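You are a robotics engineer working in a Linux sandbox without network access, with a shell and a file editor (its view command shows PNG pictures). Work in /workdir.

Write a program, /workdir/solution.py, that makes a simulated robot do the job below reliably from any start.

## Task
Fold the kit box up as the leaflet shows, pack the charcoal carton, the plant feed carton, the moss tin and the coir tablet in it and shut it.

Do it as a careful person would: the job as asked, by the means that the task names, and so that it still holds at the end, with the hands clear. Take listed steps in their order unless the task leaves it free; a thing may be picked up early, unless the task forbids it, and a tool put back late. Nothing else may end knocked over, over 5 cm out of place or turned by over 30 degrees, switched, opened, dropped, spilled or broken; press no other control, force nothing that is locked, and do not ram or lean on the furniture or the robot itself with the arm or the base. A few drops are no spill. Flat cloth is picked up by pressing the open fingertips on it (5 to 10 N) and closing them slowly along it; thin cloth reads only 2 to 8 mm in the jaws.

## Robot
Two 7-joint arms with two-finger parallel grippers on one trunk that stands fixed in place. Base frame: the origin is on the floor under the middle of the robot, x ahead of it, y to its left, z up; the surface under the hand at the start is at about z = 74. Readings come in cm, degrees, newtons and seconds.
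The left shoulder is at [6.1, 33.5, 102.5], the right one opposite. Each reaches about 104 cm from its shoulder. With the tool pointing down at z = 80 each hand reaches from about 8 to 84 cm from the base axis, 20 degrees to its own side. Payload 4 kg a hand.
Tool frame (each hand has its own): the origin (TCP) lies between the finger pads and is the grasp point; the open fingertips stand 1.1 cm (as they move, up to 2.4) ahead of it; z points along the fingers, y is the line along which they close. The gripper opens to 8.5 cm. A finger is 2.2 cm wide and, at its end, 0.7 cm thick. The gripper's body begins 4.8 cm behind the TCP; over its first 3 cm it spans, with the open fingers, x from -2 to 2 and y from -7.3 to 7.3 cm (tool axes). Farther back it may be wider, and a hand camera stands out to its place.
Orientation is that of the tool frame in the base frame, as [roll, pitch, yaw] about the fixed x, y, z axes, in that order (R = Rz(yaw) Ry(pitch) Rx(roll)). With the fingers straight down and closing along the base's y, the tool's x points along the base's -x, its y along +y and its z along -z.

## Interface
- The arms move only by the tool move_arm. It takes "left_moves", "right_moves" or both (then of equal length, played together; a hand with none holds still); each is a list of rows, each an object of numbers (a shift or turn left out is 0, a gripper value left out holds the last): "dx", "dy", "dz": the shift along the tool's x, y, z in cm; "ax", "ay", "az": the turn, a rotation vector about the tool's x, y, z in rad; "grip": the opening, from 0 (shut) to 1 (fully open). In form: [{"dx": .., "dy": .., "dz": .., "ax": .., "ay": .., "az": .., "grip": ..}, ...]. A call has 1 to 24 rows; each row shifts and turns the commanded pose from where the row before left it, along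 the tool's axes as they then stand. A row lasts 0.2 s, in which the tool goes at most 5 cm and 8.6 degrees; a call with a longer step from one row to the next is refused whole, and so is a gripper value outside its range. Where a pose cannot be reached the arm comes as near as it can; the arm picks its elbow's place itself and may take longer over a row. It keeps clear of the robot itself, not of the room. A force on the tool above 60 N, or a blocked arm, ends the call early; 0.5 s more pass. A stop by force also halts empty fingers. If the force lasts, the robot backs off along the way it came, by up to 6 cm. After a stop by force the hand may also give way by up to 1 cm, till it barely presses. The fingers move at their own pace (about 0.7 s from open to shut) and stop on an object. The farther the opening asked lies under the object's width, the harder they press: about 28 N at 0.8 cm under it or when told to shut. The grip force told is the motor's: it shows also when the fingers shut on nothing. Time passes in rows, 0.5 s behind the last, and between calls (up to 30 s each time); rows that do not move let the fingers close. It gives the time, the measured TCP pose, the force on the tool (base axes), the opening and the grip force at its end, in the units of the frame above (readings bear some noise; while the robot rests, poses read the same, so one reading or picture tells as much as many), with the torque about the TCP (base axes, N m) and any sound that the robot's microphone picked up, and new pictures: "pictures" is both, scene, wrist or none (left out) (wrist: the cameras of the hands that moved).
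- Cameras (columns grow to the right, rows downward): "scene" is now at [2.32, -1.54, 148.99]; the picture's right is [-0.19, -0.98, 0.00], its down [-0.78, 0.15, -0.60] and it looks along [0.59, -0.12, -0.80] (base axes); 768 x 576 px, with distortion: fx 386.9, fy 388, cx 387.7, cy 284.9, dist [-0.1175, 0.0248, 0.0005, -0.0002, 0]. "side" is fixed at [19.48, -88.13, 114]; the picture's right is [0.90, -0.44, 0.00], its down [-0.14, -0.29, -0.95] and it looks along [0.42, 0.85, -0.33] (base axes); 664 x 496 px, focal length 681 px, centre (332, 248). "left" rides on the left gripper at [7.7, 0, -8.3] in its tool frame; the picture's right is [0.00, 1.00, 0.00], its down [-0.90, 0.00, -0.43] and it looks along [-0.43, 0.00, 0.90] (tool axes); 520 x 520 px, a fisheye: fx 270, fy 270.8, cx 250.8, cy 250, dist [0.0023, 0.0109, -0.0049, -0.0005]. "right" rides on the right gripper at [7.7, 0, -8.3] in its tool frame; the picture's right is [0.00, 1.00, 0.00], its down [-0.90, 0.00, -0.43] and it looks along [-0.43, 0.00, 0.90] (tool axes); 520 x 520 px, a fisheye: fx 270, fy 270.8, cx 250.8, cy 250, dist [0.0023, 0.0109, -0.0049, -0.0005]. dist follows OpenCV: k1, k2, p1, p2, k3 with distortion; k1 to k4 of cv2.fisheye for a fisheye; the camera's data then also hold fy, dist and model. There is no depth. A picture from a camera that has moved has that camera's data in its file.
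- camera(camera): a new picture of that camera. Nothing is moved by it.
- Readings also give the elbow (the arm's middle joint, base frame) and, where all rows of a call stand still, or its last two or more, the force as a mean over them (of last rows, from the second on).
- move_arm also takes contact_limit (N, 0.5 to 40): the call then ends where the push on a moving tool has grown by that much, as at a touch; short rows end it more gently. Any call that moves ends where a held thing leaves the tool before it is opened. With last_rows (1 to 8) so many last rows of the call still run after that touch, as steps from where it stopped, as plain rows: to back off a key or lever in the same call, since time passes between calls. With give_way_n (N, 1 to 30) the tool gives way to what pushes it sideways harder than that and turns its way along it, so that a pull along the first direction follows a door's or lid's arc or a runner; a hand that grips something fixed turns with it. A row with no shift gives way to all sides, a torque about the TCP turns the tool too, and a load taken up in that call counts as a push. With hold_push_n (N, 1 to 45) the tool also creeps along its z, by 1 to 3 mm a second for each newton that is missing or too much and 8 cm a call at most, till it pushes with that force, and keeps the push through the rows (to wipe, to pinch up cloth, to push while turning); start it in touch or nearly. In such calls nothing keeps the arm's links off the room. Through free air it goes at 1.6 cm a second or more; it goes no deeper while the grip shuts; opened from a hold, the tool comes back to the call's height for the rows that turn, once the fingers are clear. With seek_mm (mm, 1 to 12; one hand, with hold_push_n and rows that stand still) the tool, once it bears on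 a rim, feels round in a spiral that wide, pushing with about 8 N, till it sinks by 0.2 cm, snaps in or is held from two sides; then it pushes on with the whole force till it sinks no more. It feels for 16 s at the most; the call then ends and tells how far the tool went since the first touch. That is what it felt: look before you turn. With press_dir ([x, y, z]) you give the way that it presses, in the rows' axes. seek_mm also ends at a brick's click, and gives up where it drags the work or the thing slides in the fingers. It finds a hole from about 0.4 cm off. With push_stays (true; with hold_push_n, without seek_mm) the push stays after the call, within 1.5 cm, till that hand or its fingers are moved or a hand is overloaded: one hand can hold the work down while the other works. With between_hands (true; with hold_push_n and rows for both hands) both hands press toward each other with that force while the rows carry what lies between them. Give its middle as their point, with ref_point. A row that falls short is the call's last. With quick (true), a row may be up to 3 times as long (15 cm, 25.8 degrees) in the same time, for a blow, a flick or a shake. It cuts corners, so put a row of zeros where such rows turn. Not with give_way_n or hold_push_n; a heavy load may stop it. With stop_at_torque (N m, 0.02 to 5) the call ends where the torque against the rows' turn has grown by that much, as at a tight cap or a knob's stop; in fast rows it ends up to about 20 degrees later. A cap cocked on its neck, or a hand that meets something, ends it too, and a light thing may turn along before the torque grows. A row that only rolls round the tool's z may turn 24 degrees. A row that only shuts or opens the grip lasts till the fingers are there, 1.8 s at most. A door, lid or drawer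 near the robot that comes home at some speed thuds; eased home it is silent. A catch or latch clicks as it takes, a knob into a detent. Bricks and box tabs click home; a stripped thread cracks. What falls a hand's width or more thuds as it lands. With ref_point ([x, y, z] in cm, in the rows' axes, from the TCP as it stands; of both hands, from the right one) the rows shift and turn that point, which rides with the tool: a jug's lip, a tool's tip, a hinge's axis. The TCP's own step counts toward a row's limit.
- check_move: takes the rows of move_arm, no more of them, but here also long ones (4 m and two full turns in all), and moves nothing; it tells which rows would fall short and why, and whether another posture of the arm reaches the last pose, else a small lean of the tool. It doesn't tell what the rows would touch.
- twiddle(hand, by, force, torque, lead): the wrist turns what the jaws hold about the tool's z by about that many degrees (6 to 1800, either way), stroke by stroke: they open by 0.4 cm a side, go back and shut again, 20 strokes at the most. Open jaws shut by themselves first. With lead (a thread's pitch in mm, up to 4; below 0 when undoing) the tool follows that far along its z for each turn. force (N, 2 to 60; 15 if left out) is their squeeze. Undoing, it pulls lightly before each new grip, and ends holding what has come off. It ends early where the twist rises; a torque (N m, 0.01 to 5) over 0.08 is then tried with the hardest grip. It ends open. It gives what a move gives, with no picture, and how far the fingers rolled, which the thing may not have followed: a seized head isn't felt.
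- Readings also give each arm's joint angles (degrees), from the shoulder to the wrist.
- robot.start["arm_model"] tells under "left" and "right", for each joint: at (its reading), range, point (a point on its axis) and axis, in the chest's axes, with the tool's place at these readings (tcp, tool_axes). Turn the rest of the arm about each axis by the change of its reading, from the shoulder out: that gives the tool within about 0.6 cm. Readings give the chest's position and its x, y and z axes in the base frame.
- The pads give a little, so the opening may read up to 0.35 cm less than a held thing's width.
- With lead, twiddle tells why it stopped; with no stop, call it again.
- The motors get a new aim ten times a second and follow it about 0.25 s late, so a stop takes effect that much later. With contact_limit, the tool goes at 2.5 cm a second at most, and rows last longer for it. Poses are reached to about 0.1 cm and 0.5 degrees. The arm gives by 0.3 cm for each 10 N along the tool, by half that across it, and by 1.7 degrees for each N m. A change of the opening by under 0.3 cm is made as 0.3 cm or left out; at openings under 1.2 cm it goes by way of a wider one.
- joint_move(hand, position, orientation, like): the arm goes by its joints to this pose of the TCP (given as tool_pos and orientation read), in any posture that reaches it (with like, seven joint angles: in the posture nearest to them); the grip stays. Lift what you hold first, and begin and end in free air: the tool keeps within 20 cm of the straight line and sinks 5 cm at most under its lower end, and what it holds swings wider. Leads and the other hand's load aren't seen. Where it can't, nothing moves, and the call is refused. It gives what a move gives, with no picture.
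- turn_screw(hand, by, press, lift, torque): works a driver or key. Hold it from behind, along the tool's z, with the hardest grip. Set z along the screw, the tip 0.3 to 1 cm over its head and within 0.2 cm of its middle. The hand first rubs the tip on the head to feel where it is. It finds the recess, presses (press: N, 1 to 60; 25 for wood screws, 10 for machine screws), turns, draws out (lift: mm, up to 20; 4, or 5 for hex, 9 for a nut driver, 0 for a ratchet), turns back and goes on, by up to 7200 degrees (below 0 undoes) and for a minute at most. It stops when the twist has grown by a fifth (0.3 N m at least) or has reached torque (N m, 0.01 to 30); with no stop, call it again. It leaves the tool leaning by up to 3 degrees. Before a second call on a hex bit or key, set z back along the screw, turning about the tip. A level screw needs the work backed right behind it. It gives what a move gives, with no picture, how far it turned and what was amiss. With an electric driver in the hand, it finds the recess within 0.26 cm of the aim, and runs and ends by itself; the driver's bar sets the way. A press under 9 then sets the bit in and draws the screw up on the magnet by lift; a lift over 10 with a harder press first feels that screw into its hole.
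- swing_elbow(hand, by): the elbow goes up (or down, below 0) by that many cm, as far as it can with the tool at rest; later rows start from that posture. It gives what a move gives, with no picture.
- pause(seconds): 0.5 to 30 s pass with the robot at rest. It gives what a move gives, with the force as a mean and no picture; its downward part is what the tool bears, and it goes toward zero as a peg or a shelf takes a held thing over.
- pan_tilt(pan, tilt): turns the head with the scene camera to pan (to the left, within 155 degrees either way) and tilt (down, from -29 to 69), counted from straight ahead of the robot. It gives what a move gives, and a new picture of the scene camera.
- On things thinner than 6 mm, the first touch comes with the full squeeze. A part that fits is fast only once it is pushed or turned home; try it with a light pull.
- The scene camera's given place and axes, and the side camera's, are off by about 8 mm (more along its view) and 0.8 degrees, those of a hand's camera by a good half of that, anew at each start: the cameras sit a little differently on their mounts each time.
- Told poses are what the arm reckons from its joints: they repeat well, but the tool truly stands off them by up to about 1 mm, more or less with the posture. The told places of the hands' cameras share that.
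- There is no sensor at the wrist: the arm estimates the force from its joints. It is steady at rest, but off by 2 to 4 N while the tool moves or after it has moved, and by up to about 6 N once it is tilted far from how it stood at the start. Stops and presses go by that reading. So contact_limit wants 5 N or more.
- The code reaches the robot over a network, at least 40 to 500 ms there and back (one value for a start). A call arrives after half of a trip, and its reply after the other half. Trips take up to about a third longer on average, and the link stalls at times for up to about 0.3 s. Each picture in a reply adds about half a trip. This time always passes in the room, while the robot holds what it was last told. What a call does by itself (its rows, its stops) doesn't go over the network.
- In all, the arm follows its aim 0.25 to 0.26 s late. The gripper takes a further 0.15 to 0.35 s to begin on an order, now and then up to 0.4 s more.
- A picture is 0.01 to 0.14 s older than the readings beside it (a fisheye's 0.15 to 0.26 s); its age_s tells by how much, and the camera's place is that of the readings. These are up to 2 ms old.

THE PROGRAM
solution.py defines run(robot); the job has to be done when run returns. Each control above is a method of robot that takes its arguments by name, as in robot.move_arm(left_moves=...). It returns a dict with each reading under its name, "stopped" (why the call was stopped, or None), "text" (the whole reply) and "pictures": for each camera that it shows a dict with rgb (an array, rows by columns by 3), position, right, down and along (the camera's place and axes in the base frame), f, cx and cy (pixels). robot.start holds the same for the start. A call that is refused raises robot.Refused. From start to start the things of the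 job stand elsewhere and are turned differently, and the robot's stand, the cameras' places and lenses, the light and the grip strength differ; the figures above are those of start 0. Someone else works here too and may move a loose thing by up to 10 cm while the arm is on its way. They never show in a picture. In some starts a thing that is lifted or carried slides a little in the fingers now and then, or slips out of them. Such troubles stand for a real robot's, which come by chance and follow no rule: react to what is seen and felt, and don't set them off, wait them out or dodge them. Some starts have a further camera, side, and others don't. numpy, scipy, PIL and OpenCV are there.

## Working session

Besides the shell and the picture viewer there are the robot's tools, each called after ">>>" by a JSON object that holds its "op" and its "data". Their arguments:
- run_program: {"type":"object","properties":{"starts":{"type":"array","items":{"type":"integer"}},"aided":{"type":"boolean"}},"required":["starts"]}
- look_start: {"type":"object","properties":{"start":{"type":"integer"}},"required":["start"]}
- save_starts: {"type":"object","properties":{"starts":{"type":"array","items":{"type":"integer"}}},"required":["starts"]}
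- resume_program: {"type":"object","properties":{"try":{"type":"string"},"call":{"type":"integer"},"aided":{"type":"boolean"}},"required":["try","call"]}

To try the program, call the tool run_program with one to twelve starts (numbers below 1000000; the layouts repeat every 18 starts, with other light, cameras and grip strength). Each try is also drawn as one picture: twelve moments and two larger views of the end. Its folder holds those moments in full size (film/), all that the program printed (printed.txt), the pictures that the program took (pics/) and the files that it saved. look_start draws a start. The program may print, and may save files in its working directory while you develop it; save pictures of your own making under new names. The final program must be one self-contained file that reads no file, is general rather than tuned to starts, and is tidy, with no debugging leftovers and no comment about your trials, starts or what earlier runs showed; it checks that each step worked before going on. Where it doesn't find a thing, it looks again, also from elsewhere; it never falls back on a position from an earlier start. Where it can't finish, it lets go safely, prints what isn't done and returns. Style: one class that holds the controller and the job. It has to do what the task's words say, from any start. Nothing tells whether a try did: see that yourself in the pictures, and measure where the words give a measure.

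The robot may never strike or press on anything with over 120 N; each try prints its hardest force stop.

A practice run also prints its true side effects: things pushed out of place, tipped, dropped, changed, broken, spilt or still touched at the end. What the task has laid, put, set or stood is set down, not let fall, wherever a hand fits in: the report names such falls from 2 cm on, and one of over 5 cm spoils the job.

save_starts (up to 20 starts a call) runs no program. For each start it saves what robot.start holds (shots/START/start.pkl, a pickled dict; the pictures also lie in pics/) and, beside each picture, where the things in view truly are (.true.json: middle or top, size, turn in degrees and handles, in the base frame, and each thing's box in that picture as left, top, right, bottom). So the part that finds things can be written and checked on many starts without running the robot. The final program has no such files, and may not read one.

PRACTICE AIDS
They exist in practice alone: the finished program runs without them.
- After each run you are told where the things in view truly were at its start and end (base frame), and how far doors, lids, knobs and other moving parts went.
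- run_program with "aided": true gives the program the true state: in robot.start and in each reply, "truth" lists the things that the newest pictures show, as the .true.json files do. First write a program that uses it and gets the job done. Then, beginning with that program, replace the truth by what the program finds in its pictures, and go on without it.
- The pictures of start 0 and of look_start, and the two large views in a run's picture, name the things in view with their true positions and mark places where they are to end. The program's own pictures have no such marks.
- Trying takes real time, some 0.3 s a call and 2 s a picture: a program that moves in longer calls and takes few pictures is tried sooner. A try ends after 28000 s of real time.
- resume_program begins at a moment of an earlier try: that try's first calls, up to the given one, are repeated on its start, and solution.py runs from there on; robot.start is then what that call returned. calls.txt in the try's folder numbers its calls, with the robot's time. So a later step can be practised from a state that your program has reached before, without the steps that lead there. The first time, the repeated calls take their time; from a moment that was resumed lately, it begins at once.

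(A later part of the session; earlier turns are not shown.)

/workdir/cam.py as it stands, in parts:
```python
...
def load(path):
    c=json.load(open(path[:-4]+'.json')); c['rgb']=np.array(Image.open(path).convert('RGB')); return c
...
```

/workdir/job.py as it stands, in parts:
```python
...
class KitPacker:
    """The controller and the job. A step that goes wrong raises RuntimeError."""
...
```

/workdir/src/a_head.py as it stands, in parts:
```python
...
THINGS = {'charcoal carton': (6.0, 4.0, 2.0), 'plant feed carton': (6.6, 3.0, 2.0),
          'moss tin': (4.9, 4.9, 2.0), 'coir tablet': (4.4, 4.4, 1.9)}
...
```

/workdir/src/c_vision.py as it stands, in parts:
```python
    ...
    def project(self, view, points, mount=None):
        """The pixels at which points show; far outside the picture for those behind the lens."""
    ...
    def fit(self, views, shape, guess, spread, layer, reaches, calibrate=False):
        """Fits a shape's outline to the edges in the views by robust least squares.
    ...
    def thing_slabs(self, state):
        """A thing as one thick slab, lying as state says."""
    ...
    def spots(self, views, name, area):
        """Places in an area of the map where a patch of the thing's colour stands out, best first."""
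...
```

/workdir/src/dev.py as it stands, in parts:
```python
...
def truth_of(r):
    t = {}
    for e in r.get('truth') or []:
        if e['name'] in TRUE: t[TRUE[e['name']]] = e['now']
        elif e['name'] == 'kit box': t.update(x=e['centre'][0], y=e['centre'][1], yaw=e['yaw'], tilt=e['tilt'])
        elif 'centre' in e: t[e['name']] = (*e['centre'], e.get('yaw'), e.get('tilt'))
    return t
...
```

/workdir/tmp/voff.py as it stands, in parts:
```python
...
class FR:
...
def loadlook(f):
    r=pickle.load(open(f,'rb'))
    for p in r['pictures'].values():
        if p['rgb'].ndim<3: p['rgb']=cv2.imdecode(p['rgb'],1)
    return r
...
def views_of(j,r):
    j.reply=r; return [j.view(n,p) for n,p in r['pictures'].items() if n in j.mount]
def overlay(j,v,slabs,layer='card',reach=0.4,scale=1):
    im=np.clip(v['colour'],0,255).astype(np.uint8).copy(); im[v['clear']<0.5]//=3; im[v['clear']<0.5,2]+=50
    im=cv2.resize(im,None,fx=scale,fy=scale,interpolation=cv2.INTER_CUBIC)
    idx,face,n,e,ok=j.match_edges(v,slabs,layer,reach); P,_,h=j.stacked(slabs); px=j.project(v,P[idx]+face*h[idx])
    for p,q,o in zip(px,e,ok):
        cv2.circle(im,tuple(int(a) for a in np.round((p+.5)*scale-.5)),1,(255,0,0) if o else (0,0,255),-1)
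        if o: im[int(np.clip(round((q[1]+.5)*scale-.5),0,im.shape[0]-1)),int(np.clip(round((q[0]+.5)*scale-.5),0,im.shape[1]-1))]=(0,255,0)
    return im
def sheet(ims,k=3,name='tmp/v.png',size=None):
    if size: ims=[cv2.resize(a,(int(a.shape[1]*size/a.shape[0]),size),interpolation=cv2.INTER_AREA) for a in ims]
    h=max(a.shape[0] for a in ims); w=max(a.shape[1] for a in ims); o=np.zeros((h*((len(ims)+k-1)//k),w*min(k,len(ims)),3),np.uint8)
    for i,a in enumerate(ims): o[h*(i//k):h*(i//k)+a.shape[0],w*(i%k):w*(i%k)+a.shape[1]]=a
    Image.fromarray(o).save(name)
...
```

```bash
cd /workdir && cat src/e_place.py src/f_fold.py
```

```text
    # ---------------------------------------------------------------- making room

    @staticmethod
    def spread_out(places, points):
        """Points of the box frame in the base frame, for each of the box's places (x, y, yaw)."""
        turn = np.exp(1j * np.radians(places[:, 2:]))
        spots = places[:, :1] + 1j * places[:, 1:2] + turn * (points[:, 0] + 1j * points[:, 1])
        return np.stack([spots.real, spots.imag], -1)

    def shortfall(self, places, needs):
        """By how many cm each place of the box misses the reach, the table or the room that are needed."""
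        short = [max(NEAREST, self.edge + needs['table']) - places[:, 0]]
        for hand, wrist in needs['wrists']:
            way = self.spread_out(places, np.array([wrist]))[:, 0] - SHOULDER[hand][:2]
            short.append(np.hypot(np.hypot(*way.T), self.table + wrist[2] - SHOULDER[hand][2]) - REACH)
        for u0, u1, v0, v1 in needs['clear']:
            border = rim([(u0, v0), (u1, v0), (u1, v1), (u0, v1)], 2.0)[0]
            short.append(-self.room_at(self.spread_out(places, border)).min(axis=1))
        return np.max(short, axis=0)

    @staticmethod
    def clearance(places, needs, spots):
        """How far each spot lies outside the room needed, for each place of the box."""
        offset = (spots[:, 0] + 1j * spots[:, 1] - places[:, :1] - 1j * places[:, 1:2]) \
            * np.exp(-1j * np.radians(places[:, 2:]))
        return np.min([np.hypot(offset.real - offset.real.clip(u0, u1), offset.imag - offset.imag.clip(v0, v1))
                       for u0, u1, v0, v1 in needs['clear']], axis=0)

    def loose(self):
        """The things seen on the table."""
        return [name for name, thing in self.things.items()
                if thing and abs(self.to_box(np.array([thing['x'], thing['y'], 0]))[:2]).max() > 8]

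    def in_the_way(self, places, needs, margin):
        """For each place of the box, which of the loose things lie in the room needed there."""
        spots = np.array([(self.things[name]['x'], self.things[name]['y']) for name in self.loose()])
        return self.clearance(places, needs, spots.reshape(-1, 2)) < 3.0 + 0.7 * margin[:, None]

    def here(self):
        return np.array([self.box['x'], self.box['y'], self.box['yaw']])

    def plan(self, needs, later):
        """The best place for the box, or the one it has if that will do, and the things in its way."""
        grid = np.meshgrid(np.arange(self.edge + 8, self.edge + 30, 0.5), np.arange(-5, 40, 0.5), [0.0])
        places = np.vstack([self.here(), np.stack(grid, -1).reshape(-1, 3)])
        margin = np.where(np.arange(len(places)) > 0, 1.2, 0.0)
        blocking = self.in_the_way(places, needs, margin)
        for part in (0.33, 0.66):
            blocking |= self.in_the_way(places[0] + part * (places - places[0]), needs, 0 * margin)
        cost = 5 * np.maximum(0, self.shortfall(places, needs) + margin) + 2 * blocking.sum(axis=1)
        cost += 0.04 * np.linalg.norm((places - places[0])[:, :2], axis=1) + margin
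        for need in later:
            cost += np.clip(3 * (self.shortfall(places, need) + margin), 0, 1.5)
            cost += 0.7 * self.in_the_way(places, need, margin).sum(axis=1)
        cost[0] += max(0, abs(self.box['yaw']) - 6)
        best = cost.argmin()
        return places[best], [name for name, blocks in zip(self.loose(), blocking[best]) if blocks]

    def make_room(self, needs, *later):
        """Slides the box, and sets things aside, till it lies as a part of the job needs."""
        for _ in range(8):
            goal, blocking = self.plan(needs, later)
            if blocking:
                self.withdraw()
                self.set_aside(blocking[0], np.linspace(self.here(), goal, 4), (needs, *later))
            elif (goal != self.here()).any():
                self.withdraw()
                self.slide(goal)
            else:
                return
            self.look()
        raise RuntimeError('there is no room to work on the box')

    def poses_along(self, goal, poses):
        """The ways of hands that keep their poses on the box, as poses gives them, while it goes to goal."""
        start, ways = self.here(), []
        for place in np.linspace(start, goal, 16):
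            self.box.update(zip(('x', 'y', 'yaw'), place))
            ways.append(poses())
        self.box.update(zip(('x', 'y', 'yaw'), start))
        return {hand: [way[hand] for way in ways] for hand in ways[0]}

    def slide(self, goal):
        """Slides the box: by its near side once that is up, else with a fingertip on each of two ears."""
        if self.box['near side'] > 60:
            def pinch(z, width):
                return self.at(np.array([-8.14, 0, z]), frame(V), width)

            self.fly('right', [self.over('right', (goal[0] - 5, min(goal[1], self.box['y']) - 30), 0)])
            self.fly('left', [pinch(16, 4), pinch(7, 4)], 4)
            self.guarded('left', [pinch(2.5, 4)])
            self.pinch('left', 0.15, 1.0)
            self.move(self.poses_along(goal, lambda: {'left': pinch(2.5 - 0.3, 0.3)}), pace=1.0)
            self.jaws('left', 3)
        else:
            def tips(su, z):
                return {'left': self.touching(np.array([10.8 * su, 11, z]), rot(U, -15) @ frame(U)),
                        'right': self.touching(np.array([-10.8 * su, -11, z]), rot(U, 25) @ frame(U))}

            def strain(su):
                return max(max(self.stretch(hand, *pose) - REACH, self.edge + 2 - pose[0][0])
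                           for hand, way in self.poses_along(goal, lambda: tips(su, 0)).items() for pose in way)

            step = goal - self.here()
            goal = self.here() + step * min(1, 12 / np.hypot(*step[:2]))
            su = min((-1, 1), key=strain)
            self.move({hand: [pose] for hand, pose in tips(su, 5).items()}, pace=4.5)
            for hand in HANDS:
                self.settle(hand)
            self.move({hand: [tips(su, z)[hand] for z in (1, -0.4)] for hand in HANDS})
            self.move(self.poses_along(goal + 0.15 * (goal - self.here()), lambda: tips(su, -0.4)))
        self.box.update(zip(('x', 'y', 'yaw'), goal))

    # ---------------------------------------------------------------- holding and bending card

    def pin(self, hand, v, lean=30):
        """Holds the floor down at v with shut fingers that lean away from the other hand."""
        axes = rot(U, lean if hand == 'right' else -lean) @ frame(U)
        self.withdraw()
        self.fly(hand, [self.touching(np.array([0, v, z]), axes) for z in (13, 7)], 0)
        self.guarded(hand, [self.touching(np.array([0, v, 0.5]), axes)])
        self.lean_on(hand, 34)
        self.holder = hand
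        self.look()
        if np.linalg.norm(self.tip(hand) - [0, v, 0.4]) > 1.5:
            raise RuntimeError('the box is not under the finger')

    def pinch(self, hand, least, most):
        """Shuts the fingers on card of a thickness between least and most."""
        if not least < self.jaws(hand, 0) < most:
            raise RuntimeError(f'the {hand} hand missed the card')

    def expect(self, name, angle, least):
        """Looks whether a crease stays folded, at about angle and no less than least."""
        self.box[name] = angle
        self.look(name)
        if self.box[name] < least:
            raise RuntimeError(f'the {name} did not stay folded')

    def beside(self, crease, out, camera, r, z, lean=5.0, width=5.0, finger=1):
        """The pose with a finger's inner face r out from a crease and z up; the hand leans outward.

        finger is 1 for the outer finger and -1 for the one nearer the box.
        """
        axes = rot(np.cross(UP, out), lean) @ frame(camera)
        return self.at(np.array([*crease, 0]) + r * out + z * UP, axes, width, finger * out)

    def bend(self, pose, out, radius, start, top):
        """Pushes a panel from start over to top with the left hand, holds it till it takes the crease,
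        and lets it back. pose(r, z) puts the pushing face r out from the crease and z up."""
        def arc(angle):
            return polar(radius, angle) + polar(BOARD / 2, angle - 90) + [0, BOARD / 2]

        self.go('left', [pose(*arc(angle)) for angle in np.linspace(start, top, 11)])
        onward, extra = polar(1, top + 90), 0.0
        for _ in range(5):
            short = -extra - onward @ [self.lag('left') @ out, self.lag('left')[2]]
            if short < 0.1:
                break
            extra += min(0.8, 1.5 * short)
            self.go('left', [pose(*(arc(top) + extra * onward))] * 2)
        self.wait(6)
        self.go('left', [pose(*arc(angle)) for angle in np.linspace(top, start - 10, 10)])

    # ---------------------------------------------------------------- the tray

    def fold_side(self, name, su):
        """Lifts a side by its edge, takes it again lower down and creases it well past upright."""
        def pose(r, z):
            return self.beside((8.14 * su, 4), su * U, V, r, z)

        if self.holder != 'right':
            self.make_room(FOR_SIDES, FOR_FRONT)
            self.pin('right', -4)
        edge, bite = 5.16, 1.15
        self.fly('left', [pose(edge + 1, 9), pose(edge + 1, 1)], 5)
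        if self.box[name] < 6:
            self.go('left', [pose(edge + 0.7, -0.2)] * 2)
            for _ in range(2):
                self.go('left', [pose(edge - bite, -0.2)] * 3, pace=0.6)
                felt = su * self.tip('left')[0] + self.width('left') / 2 + 0.1
                self.box['x'], self.box['y'], _ = self.to_base(su * (felt - 8.14 - edge) * U)
                if su * self.force('left')[0] > 12:
                    break
            if su * self.force('left')[0] < 7:
                raise RuntimeError('the finger missed the edge')
            self.go('left', [pose(np.sqrt(edge ** 2 - z ** 2) - bite - 0.1 * z, z)
                             for z in [*np.linspace(-0.2, 0.3, 6), *np.linspace(0.6, 2.75, 8)]])
            self.go('left', [pose(edge - 0.3, 2.5), pose(edge + 1.3, 2.5), pose(edge + 1.3, 0.1)])
        self.guarded('left', [pose(r - np.interp(z, (2.6, 4.2), (bite, 0.4)), max(0.1, z - 0.85))
                              for r, z in polar(edge, np.arange(8, 61, 6.5)).T]
                     + [pose(1, edge - 1.55), pose(0, edge - 1.35)], limit=25)
        self.bend(pose, su * U, 3.7, 60, 151)
        self.box.update({name: 91, name[:-4] + 'front ear': -33, name[:-4] + 'back ear': -33})
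        self.expect(name, 91, 82)

    def fold_ear(self, name, su, sv):
        """Takes an ear loosely between the fingers and turns it round its crease into the tray."""
        hand, other = ('right', 'left') if sv < 0 else ('left', 'right')
        if self.holder != other:
            self.make_room(FOR_FRONT)
            self.pin(other, *((2, 30) if sv < 0 else (-3, 25)))

        def fork(angle, z=3.0, width=0.6):
            way = rot(UP, su * sv * angle) @ (sv * V)
            return self.at(np.array([8.2 * su, 8.31 * sv, z]) + 4.3 * way, frame(-su * way), width)

        start = max(-12, self.box[name])
        self.fly(hand, [fork(start, 14, 5), fork(start, 6, 5)], 5)
        self.guarded(hand, [fork(start, 3, 5)])
        self.go(hand, [fork(max(0, start))] * 4, 0.6)
        self.go(hand, [fork(angle) for angle in np.linspace(max(0, start), 147, 21)])
        self.wait(6)
        self.go(hand, [fork(angle) for angle in np.linspace(147, 85, 10)])
        self.go(hand, [fork(85, 3, 2)] * 3 + [fork(85, 7.5, 2)], 2)
        self.box[name.split()[0] + ' side'] = 85
        self.expect(name, 84, 40)

    def hold_for_front(self):
        if self.holder != 'left':
            self.make_room(FOR_FRONT)
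            self.pin('left', -0.5)

    def front(self, r, z, lean, width=5.0, finger=1):
        return self.beside((-1, -8.65), -V, U, r, z, lean, width, finger)

    def tip_forward(self):
        """Tips the tray by a front ear, so that the table bends the front wall up far enough for a finger."""
        def on_ear(z, width=0.3):
            return self.at(np.array([-4.4, -8.55, z]), frame(U), width)

        if self.box['front wall'] > 9:
            return
        self.make_room(FOR_FRONT)
        self.withdraw()
        self.stand_by()
        self.fly('right', [on_ear(14, 4), on_ear(7, 4)], 4)
        self.guarded('right', [on_ear(2.2, 4)])
        self.go('right', [on_ear(2.2)] * 2, 0)
        self.pinch('right', 0.15, 0.6)
        self.go('right', [self.tilted(on_ear(2), angle) for angle in np.linspace(0, 40, 14)])
        self.wait(3)
        self.go('right', [self.tilted(on_ear(2), angle) for angle in np.linspace(40, 0, 14)])
        self.jaws('right', 2)
        self.expect('front wall', 16, 6)

    def raise_front(self):
        """Gets a slanted finger under the front wall's end and pushes it upright."""
        self.hold_for_front()
        self.fly('right', [self.front(12.3, 10, 35), self.front(12.3, 3, 35)], 5)
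        self.guarded('right', [self.front(12.3, 0.6, 35), self.front(10.2, 0.6, 35)])
        self.go('right', [self.front(*polar(max(9, 10.2 - angle / 25), angle) + [0, 0.14], 35)
                          for angle in range(10, 100, 10)])
        self.wait(2)
        self.go('right', [self.front(*polar(9, angle) + [0, 0.14], 35) for angle in (80, 65, 50)]
                + [self.front(13.8, 5, 45)])
        self.expect('front wall', 45, 30)

    def seat_ears(self):
        """Presses both front ears down to the floor, which sets the sides upright."""
        def astride(z):
            return self.at(np.array([0, -8.6, z]), frame(-V), 8.2)

        self.fly('right', [astride(15), astride(8)], 8.2)
        self.go('right', [astride(6.2)] + [astride(4.7)] * 8 + [astride(6.2)], pace=0.6)
        self.go('right', [astride(14)], pace=4.5)

    def roll_inner_wall(self):
        """Rolls the inner wall over the ears between the fingers and presses its tabs into their slots."""
        def inner_wall(bend, radius):
            return [0, 5.26] + polar(0.68, 90 + bend / 2) + polar(radius, 90 + bend) + polar(BOARD / 2, bend)

        def upright(v, z, width):
            return self.at(np.array([-1, v, z]), frame(U), width)

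        self.hold_for_front()
        self.seat_ears()
        self.fly('right', [self.front(15, 12, 45, 2.5, -1), self.front(12.5, 3.8, 45, 2.5, -1)], 2.5)
        self.guarded('right', [self.front(r, z, 45, 2.5, -1) for r, z in ((7.5, 3.8), (5.8, 6.2))])
        self.opening['right'] = 5.5
        self.go('right', [self.front(*polar(8.4, angle) + [0, 0.14], 45, 5.5, -1) for angle in range(46, 91, 11)]
                + [self.front(*inner_wall(bend, 2.6 + 0.7 * bend / 90), 45, 5.5, -1) for bend in range(0, 91, 10)])
        foot = np.array([0.2, 1.96])
        for bend in range(105, 166, 15):
            span = inner_wall(bend, 3.3) - foot
            width = np.linalg.norm(span)
            self.go('right', [self.front(*foot, np.degrees(np.arctan2(span[1], -span[0])), width)], width)
            if bend <= 135 and self.lag('right')[2] > 0.65:
                raise RuntimeError('the inner wall jams on the ears')
        self.go('right', [upright(-7.5, 2.3, 3)] * 3, 3)
        self.go('right', [upright(-7.5, 0.6, 3)] * 2, pace=1.0)
        for width in (2.2, 1.6, 1.0):
            self.go('right', [upright(width / 2 - 8.8, 0.5, width)] * 5, width)
        for push in (0, 0.3, 0.6):
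            self.go('right', [upright(-8.3 - push, 0.5, 1)] * (12 if push else 4), 0)
            if self.width('right') < 1.3:
                break
        self.go('right', [upright(-8.3, 0.5, 3)] * 4, 3)
        self.fly('right', [upright(-8.3, 8, 3)])
        self.go('right', [upright(-8.2, 7, 0)] * 4 + [upright(-8.2, 5.7, 0)] * 2, 0)
        for force in (5, 10, 16, 24):
            self.press('right', [self.aim['right']] * 6, force, -UP)
            self.settle('right')
        self.fly('right', [self.shifted('right', 6 * UP)])
        tray = {name: 90 for name in CREASES if 'side' in name or 'front' in name or name == 'wall top'}
        self.box.update(tray, **{'inner wall': 90})
        self.expect('front wall', 90, 75)
        if not self.clicks:
            raise RuntimeError('the tabs did not click')
        self.box.update(tray)
```

```bash
cd /workdir && cat src/g_lid.py; cat x0.py; cat tmp/t9.py; cat tmp/voff.py
```

```text
    # ---------------------------------------------------------------- the lid

    @staticmethod
    def on_lid(wall, slope, distance):
        """The point of the lid's middle line that far from the back wall, at angles from the table."""
        return np.array([0, 8.65, BOARD / 2]) + WALL * along(wall) + distance * along(slope)

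    def tilted(self, pose, angle):
        """A pose as it is once the tray is tipped forward on its front edge."""
        turn, pivot = rot(self.axes() @ U, angle), self.to_base(-8.78 * V)
        return pivot + turn @ (pose[0] - pivot), turn @ pose[1]

    def on_wall(self, z, width=0.9):
        return self.at(np.array([0, -8.31, z]), frame(U), width)

    def hold_by_wall(self):
        """Holds the tray by its front wall in the right hand."""
        if self.holder != 'right':
            self.make_room(FOR_LID)
            self.withdraw()
            self.fly('right', [self.on_wall(14, 3.5), self.on_wall(6.5, 3.5)], 3.5)
            self.guarded('right', [self.on_wall(1.3, 3.5)])
            self.go('right', [self.on_wall(1.3)] * 2, 0)
            self.pinch('right', 0.6, 1.3)
            self.holder = 'right'
            self.look()

    def on_wing(self, su, wall, slope, angle, width=0.2, distance=11.7):
        """The pose that has a wing between the fingers, which come from beyond the lid's end."""
        way = su * np.cos(np.radians(angle)) * U + np.sin(np.radians(angle)) * along(slope + 90)
        return self.at(self.on_lid(wall, slope, distance) + 7.68 * su * U + 2.9 * way,
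                       frame(way, -along(slope)), width)

    def raise_back(self):
        """Tips the tray to get the fingers round the lid's wing, and creases the back wall upright by it."""
        def lid(wall, tilt=0.0, *grip):
            return self.tilted(self.on_wing(-1, wall, wall, 0, *grip), tilt)

        self.hold_by_wall()
        wall = self.box['back wall']
        tilt = max(0, 22 - wall)
        self.fly('left', [lid(wall, tilt, 5, 22)], 5)
        self.go('right', [self.tilted(self.on_wall(1.3), angle) for angle in np.linspace(0, tilt, 7)])
        self.guarded('left', [lid(wall, tilt, 5)])
        self.go('left', [lid(wall, tilt)] * 2, 0)
        self.pinch('left', 0.15, 0.6)
        angles = np.linspace(tilt, 0, 9)
        self.move({'left': [lid(wall + tilt - angle, angle) for angle in angles],
                   'right': [self.tilted(self.on_wall(1.3), angle) for angle in angles[:-1]] + [self.on_wall(0.9)]})
        self.go('left', [lid(angle) for angle in np.linspace(wall + tilt, 91, 15)])
        self.wait(3)
        self.go('left', [lid(angle) for angle in np.linspace(91, 33, 11)])
        self.jaws('left', 3)
        self.fly('left', [lid(33, 0, 3, 23)])
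        self.expect('back wall', 33, 22)

    def fold_wing(self, name, su):
        """Pinches a wing and turns it up past square."""
        self.hold_by_wall()
        wall, slope = self.box['back wall'], self.box['back wall'] + self.box['lid']
        start = self.box[name]
        self.fly('left', [self.on_wing(su, wall, slope, start, 5, distance) for distance in (24, 17)], 5)
        self.guarded('left', [self.on_wing(su, wall, slope, start, 5)])
        self.go('left', [self.on_wing(su, wall, slope, start)] * 2, 0)
        self.pinch('left', 0.15, 0.6)
        self.go('left', [self.on_wing(su, wall, slope, angle) for angle in np.linspace(start, 100, 14)])
        self.wait(3)
        self.go('left', [self.on_wing(su, wall, slope, angle) for angle in np.linspace(100, 57, 8)])
        self.jaws('left', 2.5)
        self.fly('left', [self.on_wing(su, wall, slope, 57, 2.5, 24)])
        self.expect(name, 56, 40)

    def crease_wings(self):
        """With the lid held flat on the table, lays the wings over till they stay square."""
        def flat(angle):
            return self.touching(np.array([0, 8.65, 0.3]) + 9.6 * along(angle), rot(U, 33) @ frame(U))

        def pose(r, z):
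            return self.beside((7.68 * su, 25), su * U, V, r + 0.7, z, 0, 0)

        if self.holder:
            self.jaws(self.holder, 3)
        self.look()
        self.withdraw()
        self.fly('left', [self.over('left', self.to_base(38 * V), self.box['yaw'] + 90)])
        self.fly('right', [flat(80), flat(55)], 0)
        self.go('right', [flat(angle) for angle in (42, 34, 26, 18, 10, 1)], pace=1.5)
        self.lean_on('right', 30)
        for name, su in (('near wing', -1), ('far wing', 1)):
            if self.box[name] < 86:
                self.fly('left', [pose(4.6, 10), pose(4.6, 6)], 0)
                self.guarded('left', [pose(4.6, 2.6)])
                self.go('left', [pose(2, 3)])
                self.bend(pose, su * U, 3.4, 80, 158)
                self.go('left', [pose(2, 10)])
                self.box[name] = 93
        self.stand_by()
        self.go('right', [flat(angle) for angle in (1, 8, 16, 24, 32, 40, 50, 80)], pace=1.5)
        self.settle('right')
        self.look('back wall', 'near wing', 'far wing')
        if min(self.box['near wing'], self.box['far wing']) < 86:
            raise RuntimeError('a wing did not stay square')

    def fold_flap(self):
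        """Pinches the flap and turns it past square; it is left open enough to press on the inner wall."""
        def flap(angle, sink=0.0, width=0.2, distance=1.6):
            way = along(slope - 10 * sink + angle)
            return self.at(self.on_lid(wall - 5 * sink, slope - 10 * sink, LID) + distance * way,
                           frame(U, -way), width)

        self.look('back wall')
        wall, slope = self.box['back wall'], self.box['back wall'] + self.box['lid']
        start = self.box['flap']
        self.fly('right', [self.over('right', self.to_base(-25 * V), 0)])
        self.fly('left', [flap(start, 0, 5, distance) for distance in (10, 5.5)], 5)
        self.guarded('left', [flap(start, 0, 5)])
        self.go('left', [flap(start)] * 2, 0)
        self.pinch('left', 0.15, 0.6)
        self.go('left', [flap(start + (122 - start) * part, part) for part in np.linspace(0, 1, 17)])
        self.wait(4)
        self.go('left', [flap(71 + 51 * part, part) for part in np.linspace(1, 0, 8)])
        self.jaws('left', 2.5)
        self.fly('left', [flap(71, 0, 2.5, 9)])
        self.expect('flap', 70, 55)

    def shut(self):
        """The left hand brings the lid over from behind while the right holds the tray, then tucks the flap in."""
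        def behind(r, z, lean, width, finger):
            return self.beside((0, 8.65), V, U, r, z, lean, width, finger)

        def under_lid(wall, radius):
            r, z = polar(radius, wall) + polar(BOARD / 2 + 0.7 * np.cos(np.radians(wall - 20)), wall - 90)
            return behind(r, z + BOARD / 2, 70, 3.6, -1)

        def cup(slope, distance, back=0.05):
            span = (self.on_lid(90, slope, distance) + BOARD / 2 * along(slope - 90))[1:] - [8.65 + back, 3.7]
            self.opening['left'] = np.linalg.norm(span)
            return behind(back, 3.7, np.degrees(np.arctan2(span[1], -span[0])), self.opening['left'], 1)

        def on_top(v, z, lean):
            return self.touching(np.array([0, v, z]), rot(U, lean) @ frame(U))

        def tuck(v, z):
            return self.at(np.array([0, v, z]), rot(U, 60) @ frame(U))

        self.make_room(FOR_LID)
        self.look('back wall')
        wall = self.box['back wall']
        self.fly('right', [on_top(-7.8, 14, 55), on_top(-7.8, 7, 55)], 0)
        self.guarded('right', [on_top(-7.8, 5.6, 55)])
        self.lean_on('right', 15)
        self.holder = 'right'
        self.fly('left', [behind(28, 24, 50, 3.6, -1), under_lid(wall - 6, 26)], 3.6)
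        self.go('left', [under_lid(*point) for point in ((wall - 6, 22), (wall - 5, 19), (40, 18), (48, 16), (55, 13.5),
                                                         (62, 11), (70, 8.5), (78, 7.5), (86, 7.3), (93, 7.3))])
        for point in ((118, 2.6), (128, 4.5), (138, 6), (148, 7), (160, 7.3, 0.3)):
            self.go('left', [cup(*point)])
        self.holder = None
        self.go('right', [on_top(-8.2, 6.1, 55), tuck(-10.35, 6.4), tuck(-12.85, 6.9)], pace=0.8)
        self.settle('right')
        self.go('right', [tuck(-12.35, 9.4), tuck(-9.65, 9.5), tuck(-8.35, 9), tuck(-7.35, 8.6), tuck(-6.25, 8.3)],
                pace=0.8)
        self.move({'left': [cup(169, 7.3, 0.2)], 'right': [tuck(-7.05, 6.3)]}, pace=0.6)
        self.move({'left': [cup(175, 7.3, 0.1)], 'right': [tuck(-7.35, 6.3)]}, pace=0.6)
        self.fly('right', [tuck(-10.35, 6.9), on_top(-9, 11, 45), on_top(-5, 9, 30)])
        self.guarded('right', [on_top(-5, 5.25, 30)], limit=14)
        self.wait(5)
        self.go('left', [behind(1.5, 5.5, 30, 8.3, 1), behind(8, 14, 30, 8.3, 1)])
        self.go('right', [on_top(-5, z, 30) for z in (5.4, 6, 6.5, 7)])
        self.box.update({'back wall': 89, 'lid': 91, 'flap': 88, 'near back ear': 90, 'far back ear': 90})
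        self.wait(3)
        self.expect('lid', 91, 80)

exec(open('tmp/voff.py').read())
import collections
res=collections.defaultdict(list); fp=collections.defaultdict(list); T=0;N=0
UPSET=len(sys.argv)>1
for d in sorted(glob.glob('runs/031_start*'))+['runs/030_start35']:
    L=open(d+'/log.txt').read().split('\n'); st=pickle.load(open(sorted(glob.glob(d+'/state_*'))[1],'rb')); r0=loadlook(d+'/look_0000.pkl')
    n=0; seen=set()
    for i,l in enumerate(L):
        if l.startswith('#'): n=int(re.match(r'#(\d+)',l).group(1)); cur=l
        m=re.match(r'\s+THING (\w+ \w+( carton)?)',l)
        if not m or n<10: continue
        name=m.group(1); r=loadlook(f'{d}/look_{n:04d}.pkl'); t=truth_of(r).get(name)
        kind='close' if ' pick:' in cur else 'find'
        if t is None: continue
        key=(name,kind,round(t[0]),round(t[1]))
        if key in seen: continue
        seen.add(key)
        j=KitPacker(FR(r0)); vars(j).update(r['job']); j.top=st['top']; vs=views_of(j,r)
        dist=np.hypot(MAP[...,0]-t[0],MAP[...,1]-t[1])
        t0=time.time(); f=j.find_thing(vs,name,j.top,UPSET); T+=time.time()-t0; N+=1
        e=np.hypot(f['x']-t[0],f['y']-t[1]) if f else 9
        inbox=t[2]>75.1
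        res[name,kind if not inbox else 'box'].append((f['sure'] if f else 0,e))
        if e>0.45 or f['size']!=THINGS[name] or f['foot']: print(d[-7:],n,name,kind,'true',t,f and {k:np.round(v,2).tolist() for k,v in f.items()})
        if kind=='find':
            g=j.find_thing(vs,name,j.top&(dist>7),UPSET)
            if g and np.hypot(g['x']-t[0],g['y']-t[1])>3: print('   FP',d[-7:],n,name,{k:np.round(v,2).tolist() for k,v in g.items()})
for k,v in sorted(res.items()):
    v=np.array(v); print(k,len(v),'sure',np.round(np.sort(v[:,0])[:4],2),'med',np.round(np.median(v[:,0]),2),'err',np.round(np.sort(v[:,1])[-3:],2))
print(T/N)
import sys,json,pickle,time,glob,os,re,numpy as np,cv2
from PIL import Image
os.chdir('/workdir'); os.system('cat src/[a-z]_*.py > job.py')
exec(open('job.py').read())
_d=open('src/dev.py').read().replace("open('log.txt', 'w')","sys.stdout"); exec(_d)
class FR:
    def __init__(s,r): s.start=r
def loadlook(f):
    r=pickle.load(open(f,'rb'))
    for p in r['pictures'].values():
        if p['rgb'].ndim<3: p['rgb']=cv2.imdecode(p['rgb'],1)
    return r
def shot(i):
    r=pickle.load(open(f'shots/{i}/start.pkl','rb')); T={}
    for n in ('scene','left','right','side'):
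        for t in json.load(open(f'shots/{i}/pics/000_{n}.true.json'))['things']: T[t['name']]=t
    r['truth']=list(T.values()); return r
def views_of(j,r):
    j.reply=r; return [j.view(n,p) for n,p in r['pictures'].items() if n in j.mount]
def overlay(j,v,slabs,layer='card',reach=0.4,scale=1):
    im=np.clip(v['colour'],0,255).astype(np.uint8).copy(); im[v['clear']<0.5]//=3; im[v['clear']<0.5,2]+=50
    im=cv2.resize(im,None,fx=scale,fy=scale,interpolation=cv2.INTER_CUBIC)
    idx,face,n,e,ok=j.match_edges(v,slabs,layer,reach); P,_,h=j.stacked(slabs); px=j.project(v,P[idx]+face*h[idx])
    for p,q,o in zip(px,e,ok):
        cv2.circle(im,tuple(int(a) for a in np.round((p+.5)*scale-.5)),1,(255,0,0) if o else (0,0,255),-1)
        if o: im[int(np.clip(round((q[1]+.5)*scale-.5),0,im.shape[0]-1)),int(np.clip(round((q[0]+.5)*scale-.5),0,im.shape[1]-1))]=(0,255,0)
    return im
def sheet(ims,k=3,name='tmp/v.png',size=None):
    if size: ims=[cv2.resize(a,(int(a.shape[1]*size/a.shape[0]),size),interpolation=cv2.INTER_AREA) for a in ims]
    h=max(a.shape[0] for a in ims); w=max(a.shape[1] for a in ims); o=np.zeros((h*((len(ims)+k-1)//k),w*min(k,len(ims)),3),np.uint8)
    for i,a in enumerate(ims): o[h*(i//k):h*(i//k)+a.shape[0],w*(i%k):w*(i%k)+a.shape[1]]=a
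    Image.fromarray(o).save(name)
POSE={'x':3,'y':3,'yaw':8}
```

View /workdir/start0/pics/000_scene.png

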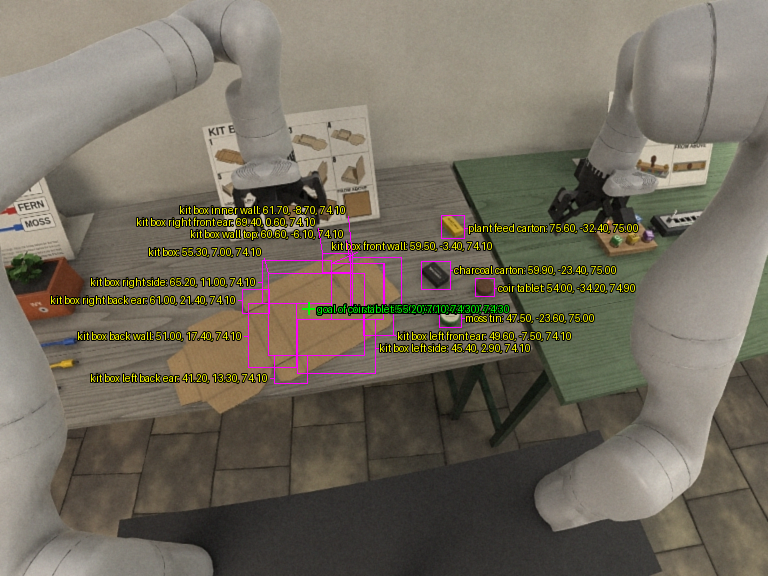

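```bash
cd /workdir && ls runs | tail -20; ls runs/031_start43 | head -30; time python3 tmp/t9.py 2>&1 | cut -c1-220 | tail -50
```

```text
029_start26
029_start29
029_start33
029_start34
030_start18
030_start28
030_start35
030_start63
031_start36
031_start37
031_start38
031_start39
031_start40
031_start41
031_start43
031_start46
031_start48
031_start49
031_start52
031_start81
calls.txt
film
film.png
log.txt
look_0000.pkl
look_0002.pkl
look_0004.pkl
look_0010.pkl
look_0024.pkl
look_0035.pkl
look_0041.pkl
look_0056.pkl
look_0061.pkl
look_0063.pkl
look_0076.pkl
look_0079.pkl
look_0081.pkl
look_0094.pkl
look_0104.pkl
look_0110.pkl
look_0120.pkl
look_0130.pkl
look_0138.pkl
look_0148.pkl
look_0158.pkl
look_0166.pkl
look_0182.pkl
look_0195.pkl
look_0201.pkl
look_0230.pkl
   FP start36 343 charcoal carton {'x': 87.58, 'y': 23.75, 'yaw': 64.19, 'foot': 0.0, 'size': [6.0, 4.0, 2.0], 'sure': 0.57}
start37 280 charcoal carton close true (67.4, -10.9, 75.0, -102.0, 0) None
   FP start38 355 charcoal carton {'x': 78.85, 'y': 51.12, 'yaw': 69.73, 'foot': 0.0, 'size': [6.0, 4.0, 2.0], 'sure': 0.69}
start38 359 charcoal carton close true (43.1, -11.0, 75.0, -93.0, 0) None
start39 274 charcoal carton close true (72.1, -19.6, 75.0, 21.0, 0) {'x': 38.11, 'y': -5.5, 'yaw': 163.48, 'foot': 0.0, 'size': [6.0, 4.0, 2.0], 'sure': 0.52}
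   FP start41 281 charcoal carton {'x': 93.51, 'y': 16.4, 'yaw': 60.48, 'foot': 0.0, 'size': [6.0, 4.0, 2.0], 'sure': 0.59}
start41 320 plant feed carton find true (59.7, 11.4, 75.3, -90.0, 0) None
start43 340 charcoal carton close true (44.6, -13.7, 75.0, -70.0, 0) None
start49 298 charcoal carton close true (72.1, -4.1, 75.0, 16.0, 0) None
start52 356 charcoal carton close true (64.8, -8.3, 75.0, 76.0, 0) None
('charcoal carton', 'box') 10 sure [0.75 0.81 0.81 0.83] med 0.84 err [0.17 0.18 0.37]
('charcoal carton', 'close') 16 sure [0. 0. 0. 0.] med 0.74 err [ 9.   9.  36.8]
('charcoal carton', 'find') 17 sure [0.56 0.73 0.75 0.77] med 0.83 err [0.12 0.14 0.16]
('coir tablet', 'box') 10 sure [0.66 0.79 0.8  0.81] med 0.82 err [0.12 0.13 0.14]
('coir tablet', 'close') 13 sure [0.87 0.89 0.89 0.89] med 0.9 err [0.2  0.2  0.27]
('coir tablet', 'find') 13 sure [0.82 0.87 0.89 0.9 ] med 0.92 err [0.14 0.15 0.19]
('moss tin', 'box') 10 sure [0.62 0.63 0.65 0.66] med 0.67 err [0.12 0.15 0.17]
('moss tin', 'close') 13 sure [0.82 0.83 0.83 0.84] med 0.85 err [0.18 0.21 0.21]
('moss tin', 'find') 13 sure [0.8  0.81 0.81 0.82] med 0.83 err [0.19 0.19 0.25]
('plant feed carton', 'box') 10 sure [0.   0.56 0.67 0.69] med 0.7 err [0.34 0.39 9.  ]
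('plant feed carton', 'close') 12 sure [0.7  0.88 0.89 0.91] med 0.93 err [0.16 0.17 0.25]
('plant feed carton', 'find') 12 sure [0.91 0.92 0.92 0.93] med 0.94 err [0.17 0.2  0.2 ]
0.13416867128154575
real	0m56.002s
user	0m55.104s
sys	0m0.314s
```

```bash
cd /workdir && cat > tmp/t10.py <<'EOF'
exec(open('tmp/voff.py').read())
ims=[]
for d,n,name in [('031_start41',320,'plant feed carton')]:
    d='runs/'+d
    st=pickle.load(open(sorted(glob.glob(d+'/state_*'))[1],'rb')); r0=loadlook(d+'/look_0000.pkl')
    r=loadlook(f'{d}/look_{n:04d}.pkl'); t=truth_of(r).get(name)
    j=KitPacker(FR(r0)); vars(j).update(r['job']); j.top=st['top']; vs=views_of(j,r)
    print(j.spots(vs,name,j.top), t)
    for (x,y) in j.spots(vs,name,j.top):
        for yaw in range(0,180,36):
            g={'x':x,'y':y,'yaw':yaw,'foot':0,'size':THINGS[name]}
            s,sup=j.fit(vs,j.thing_slabs,g,{'x':1.2,'y':1.2,'yaw':25},name,(1.5,1,.7,.5,.4))
            print(yaw,np.round([s['x'],s['y'],s['yaw']],2),sup.tolist())
    g={'x':t[0],'y':t[1],'yaw':t[3],'foot':0.27,'size':THINGS[name]}
    for v in vs:
        im=overlay(j,v,j.thing_slabs(g),name,scale=3); p=(j.project(v,np.array(t[:3]))*3).astype(int)
        ims.append(im[max(0,p[1]-200):p[1]+200,max(0,p[0]-200):p[0]+200])
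        L=cv2.resize(np.clip(v[name]*200,0,255).astype(np.uint8),None,fx=3,fy=3)
        ims.append(np.dstack([L]*3)[max(0,p[1]-200):p[1]+200,max(0,p[0]-200):p[0]+200])
sheet(ims,4)
EOF
python3 tmp/t10.py
```

```text
[array([59.875     , 11.35416667])] (59.7, 11.4, 75.3, -90.0, 0)
0 [58.23 13.27  3.18] [[9, 44], [14, 44]]
36 [60.09 11.54 74.47] [[29, 44], [13, 44]]
72 [60.02 11.53 89.92] [[24, 44], [23, 44]]
108 [60.02 11.53 90.  ] [[24, 44], [23, 44]]
144 [ 60.02  11.24 114.53] [[26, 44], [11, 44]]
```

View /workdir/tmp/v.png

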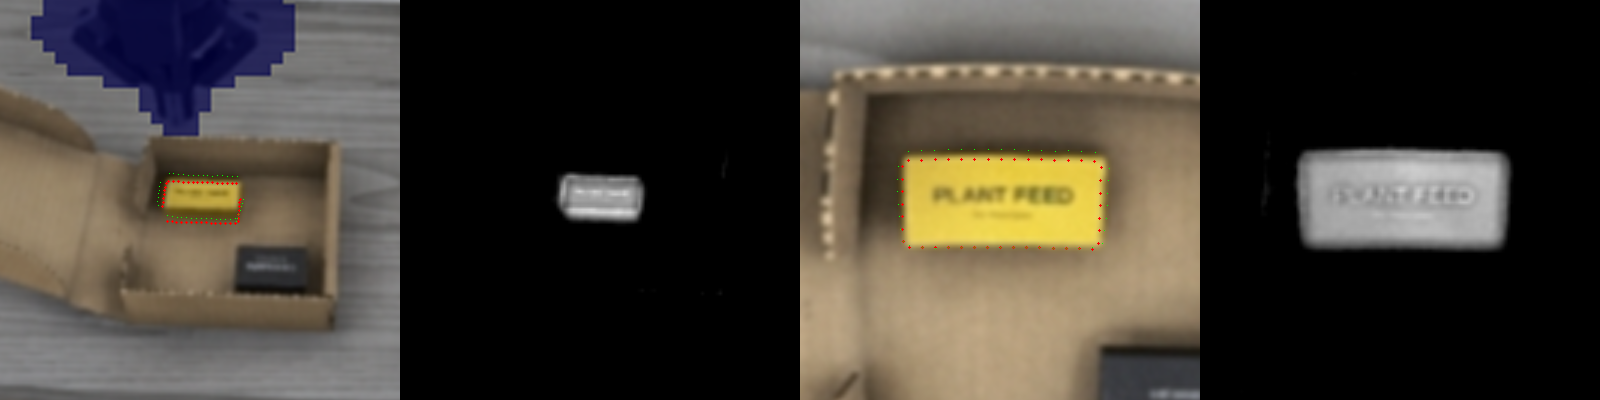

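```bash
cd /workdir && for s in 43 36 40; do echo == $s; grep -n -B3 -A4 'is not in the hand' runs/031_start$s/log.txt | grep -v '      true' | cut -c1-330 | sed 's/\[\[.*\]\]//' | head -24; done; grep -h 'left the tool' runs/031_*/log.txt | awk '{print $3}' | cut -d'<' -f1 | sort | uniq -c
```

```text
== 43
759-#346 717s put:1323<pack:1377 Fl[-1,1,-2] R[-3.41,-3.04,7.17] w3.2 e0.06 j6=64 Fr[-1,-1,-1] | stops so far: 1,the hardest at 60 N
761:!!!!! pack the charcoal carton RuntimeError('the charcoal carton is not in the hand') 
762-#347 718s let_go:1395<run:1436 L[-5.97,47.98,23.69] w0.0 e0.07 j6=73 Fl[1,2,-2] Fr[-1,0,0] | stops so far: 1,the hardest at 60 N
764-#348 719s let_go:1398<run:1436 Fl[1,0,-2] R[-3.41,-3.01,7.41] w4.8 e0.03 j6=63 Fr[-1,0,0] | stops so far: 1,the hardest at 60 N
--
809-#368 751s put:1323<pack:1377 Fl[0,2,-2] R[-3.43,-3.02,7.16] w3.1 e0.07 j6=63 Fr[1,0,2] | stops so far: 1,the hardest at 60 N
811:!!!!! pack the charcoal carton RuntimeError('the charcoal carton is not in the hand') 
812-#369 752s let_go:1395<run:1436 L[-5.86,47.96,23.69] w0.0 e0.05 j6=73 Fl[-1,0,-2] Fr[0,-1,1] | stops so far: 1,the hardest at 60 N
814-#370 754s let_go:1398<run:1436 Fl[-1,0,-1] R[-3.43,-3.0,7.38] w4.7 e0.02 j6=63 Fr[-1,-1,1] | stops so far: 1,the hardest at 60 N
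== 36
686-#314 704s put:1323<pack:1377 Fl[-2,-1,-1] R[-3.41,-3.04,7.2] w3.3 e0.05 j6=59 Fr[0,-1,0]
688:!!!!! pack the charcoal carton RuntimeError('the charcoal carton is not in the hand') 
689-#315 705s let_go:1395<run:1436 L[-5.72,47.86,23.62] w0.0 e0.07 j6=71 Fl[-2,-1,-1] Fr[1,0,0]
691-#316 707s let_go:1398<run:1436 Fl[-1,-1,0] R[-3.4,-3.01,7.44] w4.8 e0.01 j6=59 Fr[1,-1,0]
== 40
645-#294 636s pick:1302<pack:1376 Fl[0,1,0] R[7.46,-24.78,0.57] w3.3 e0.06 j6=60 Fr[2,-1,0]
647:!!!!! pack the charcoal carton RuntimeError('the charcoal carton is not in the hand') 
648-#295 637s let_go:1395<run:1436 L[-5.57,47.98,23.59] w0.0 e0.05 j6=74 Fl[0,1,0] Fr[2,-1,0]
650-#296 639s let_go:1398<run:1436 Fl[0,1,1] R[7.46,-24.76,0.78] w4.8 e0.02 j6=60 Fr[2,-1,0]
      3 put:1323
      2 raise_front:1015
     11 raise_front:1016
     16 roll_inner_wall:1055
      4 roll_inner_wall:1061
      1 shut:1239
      7 shut:1240
```

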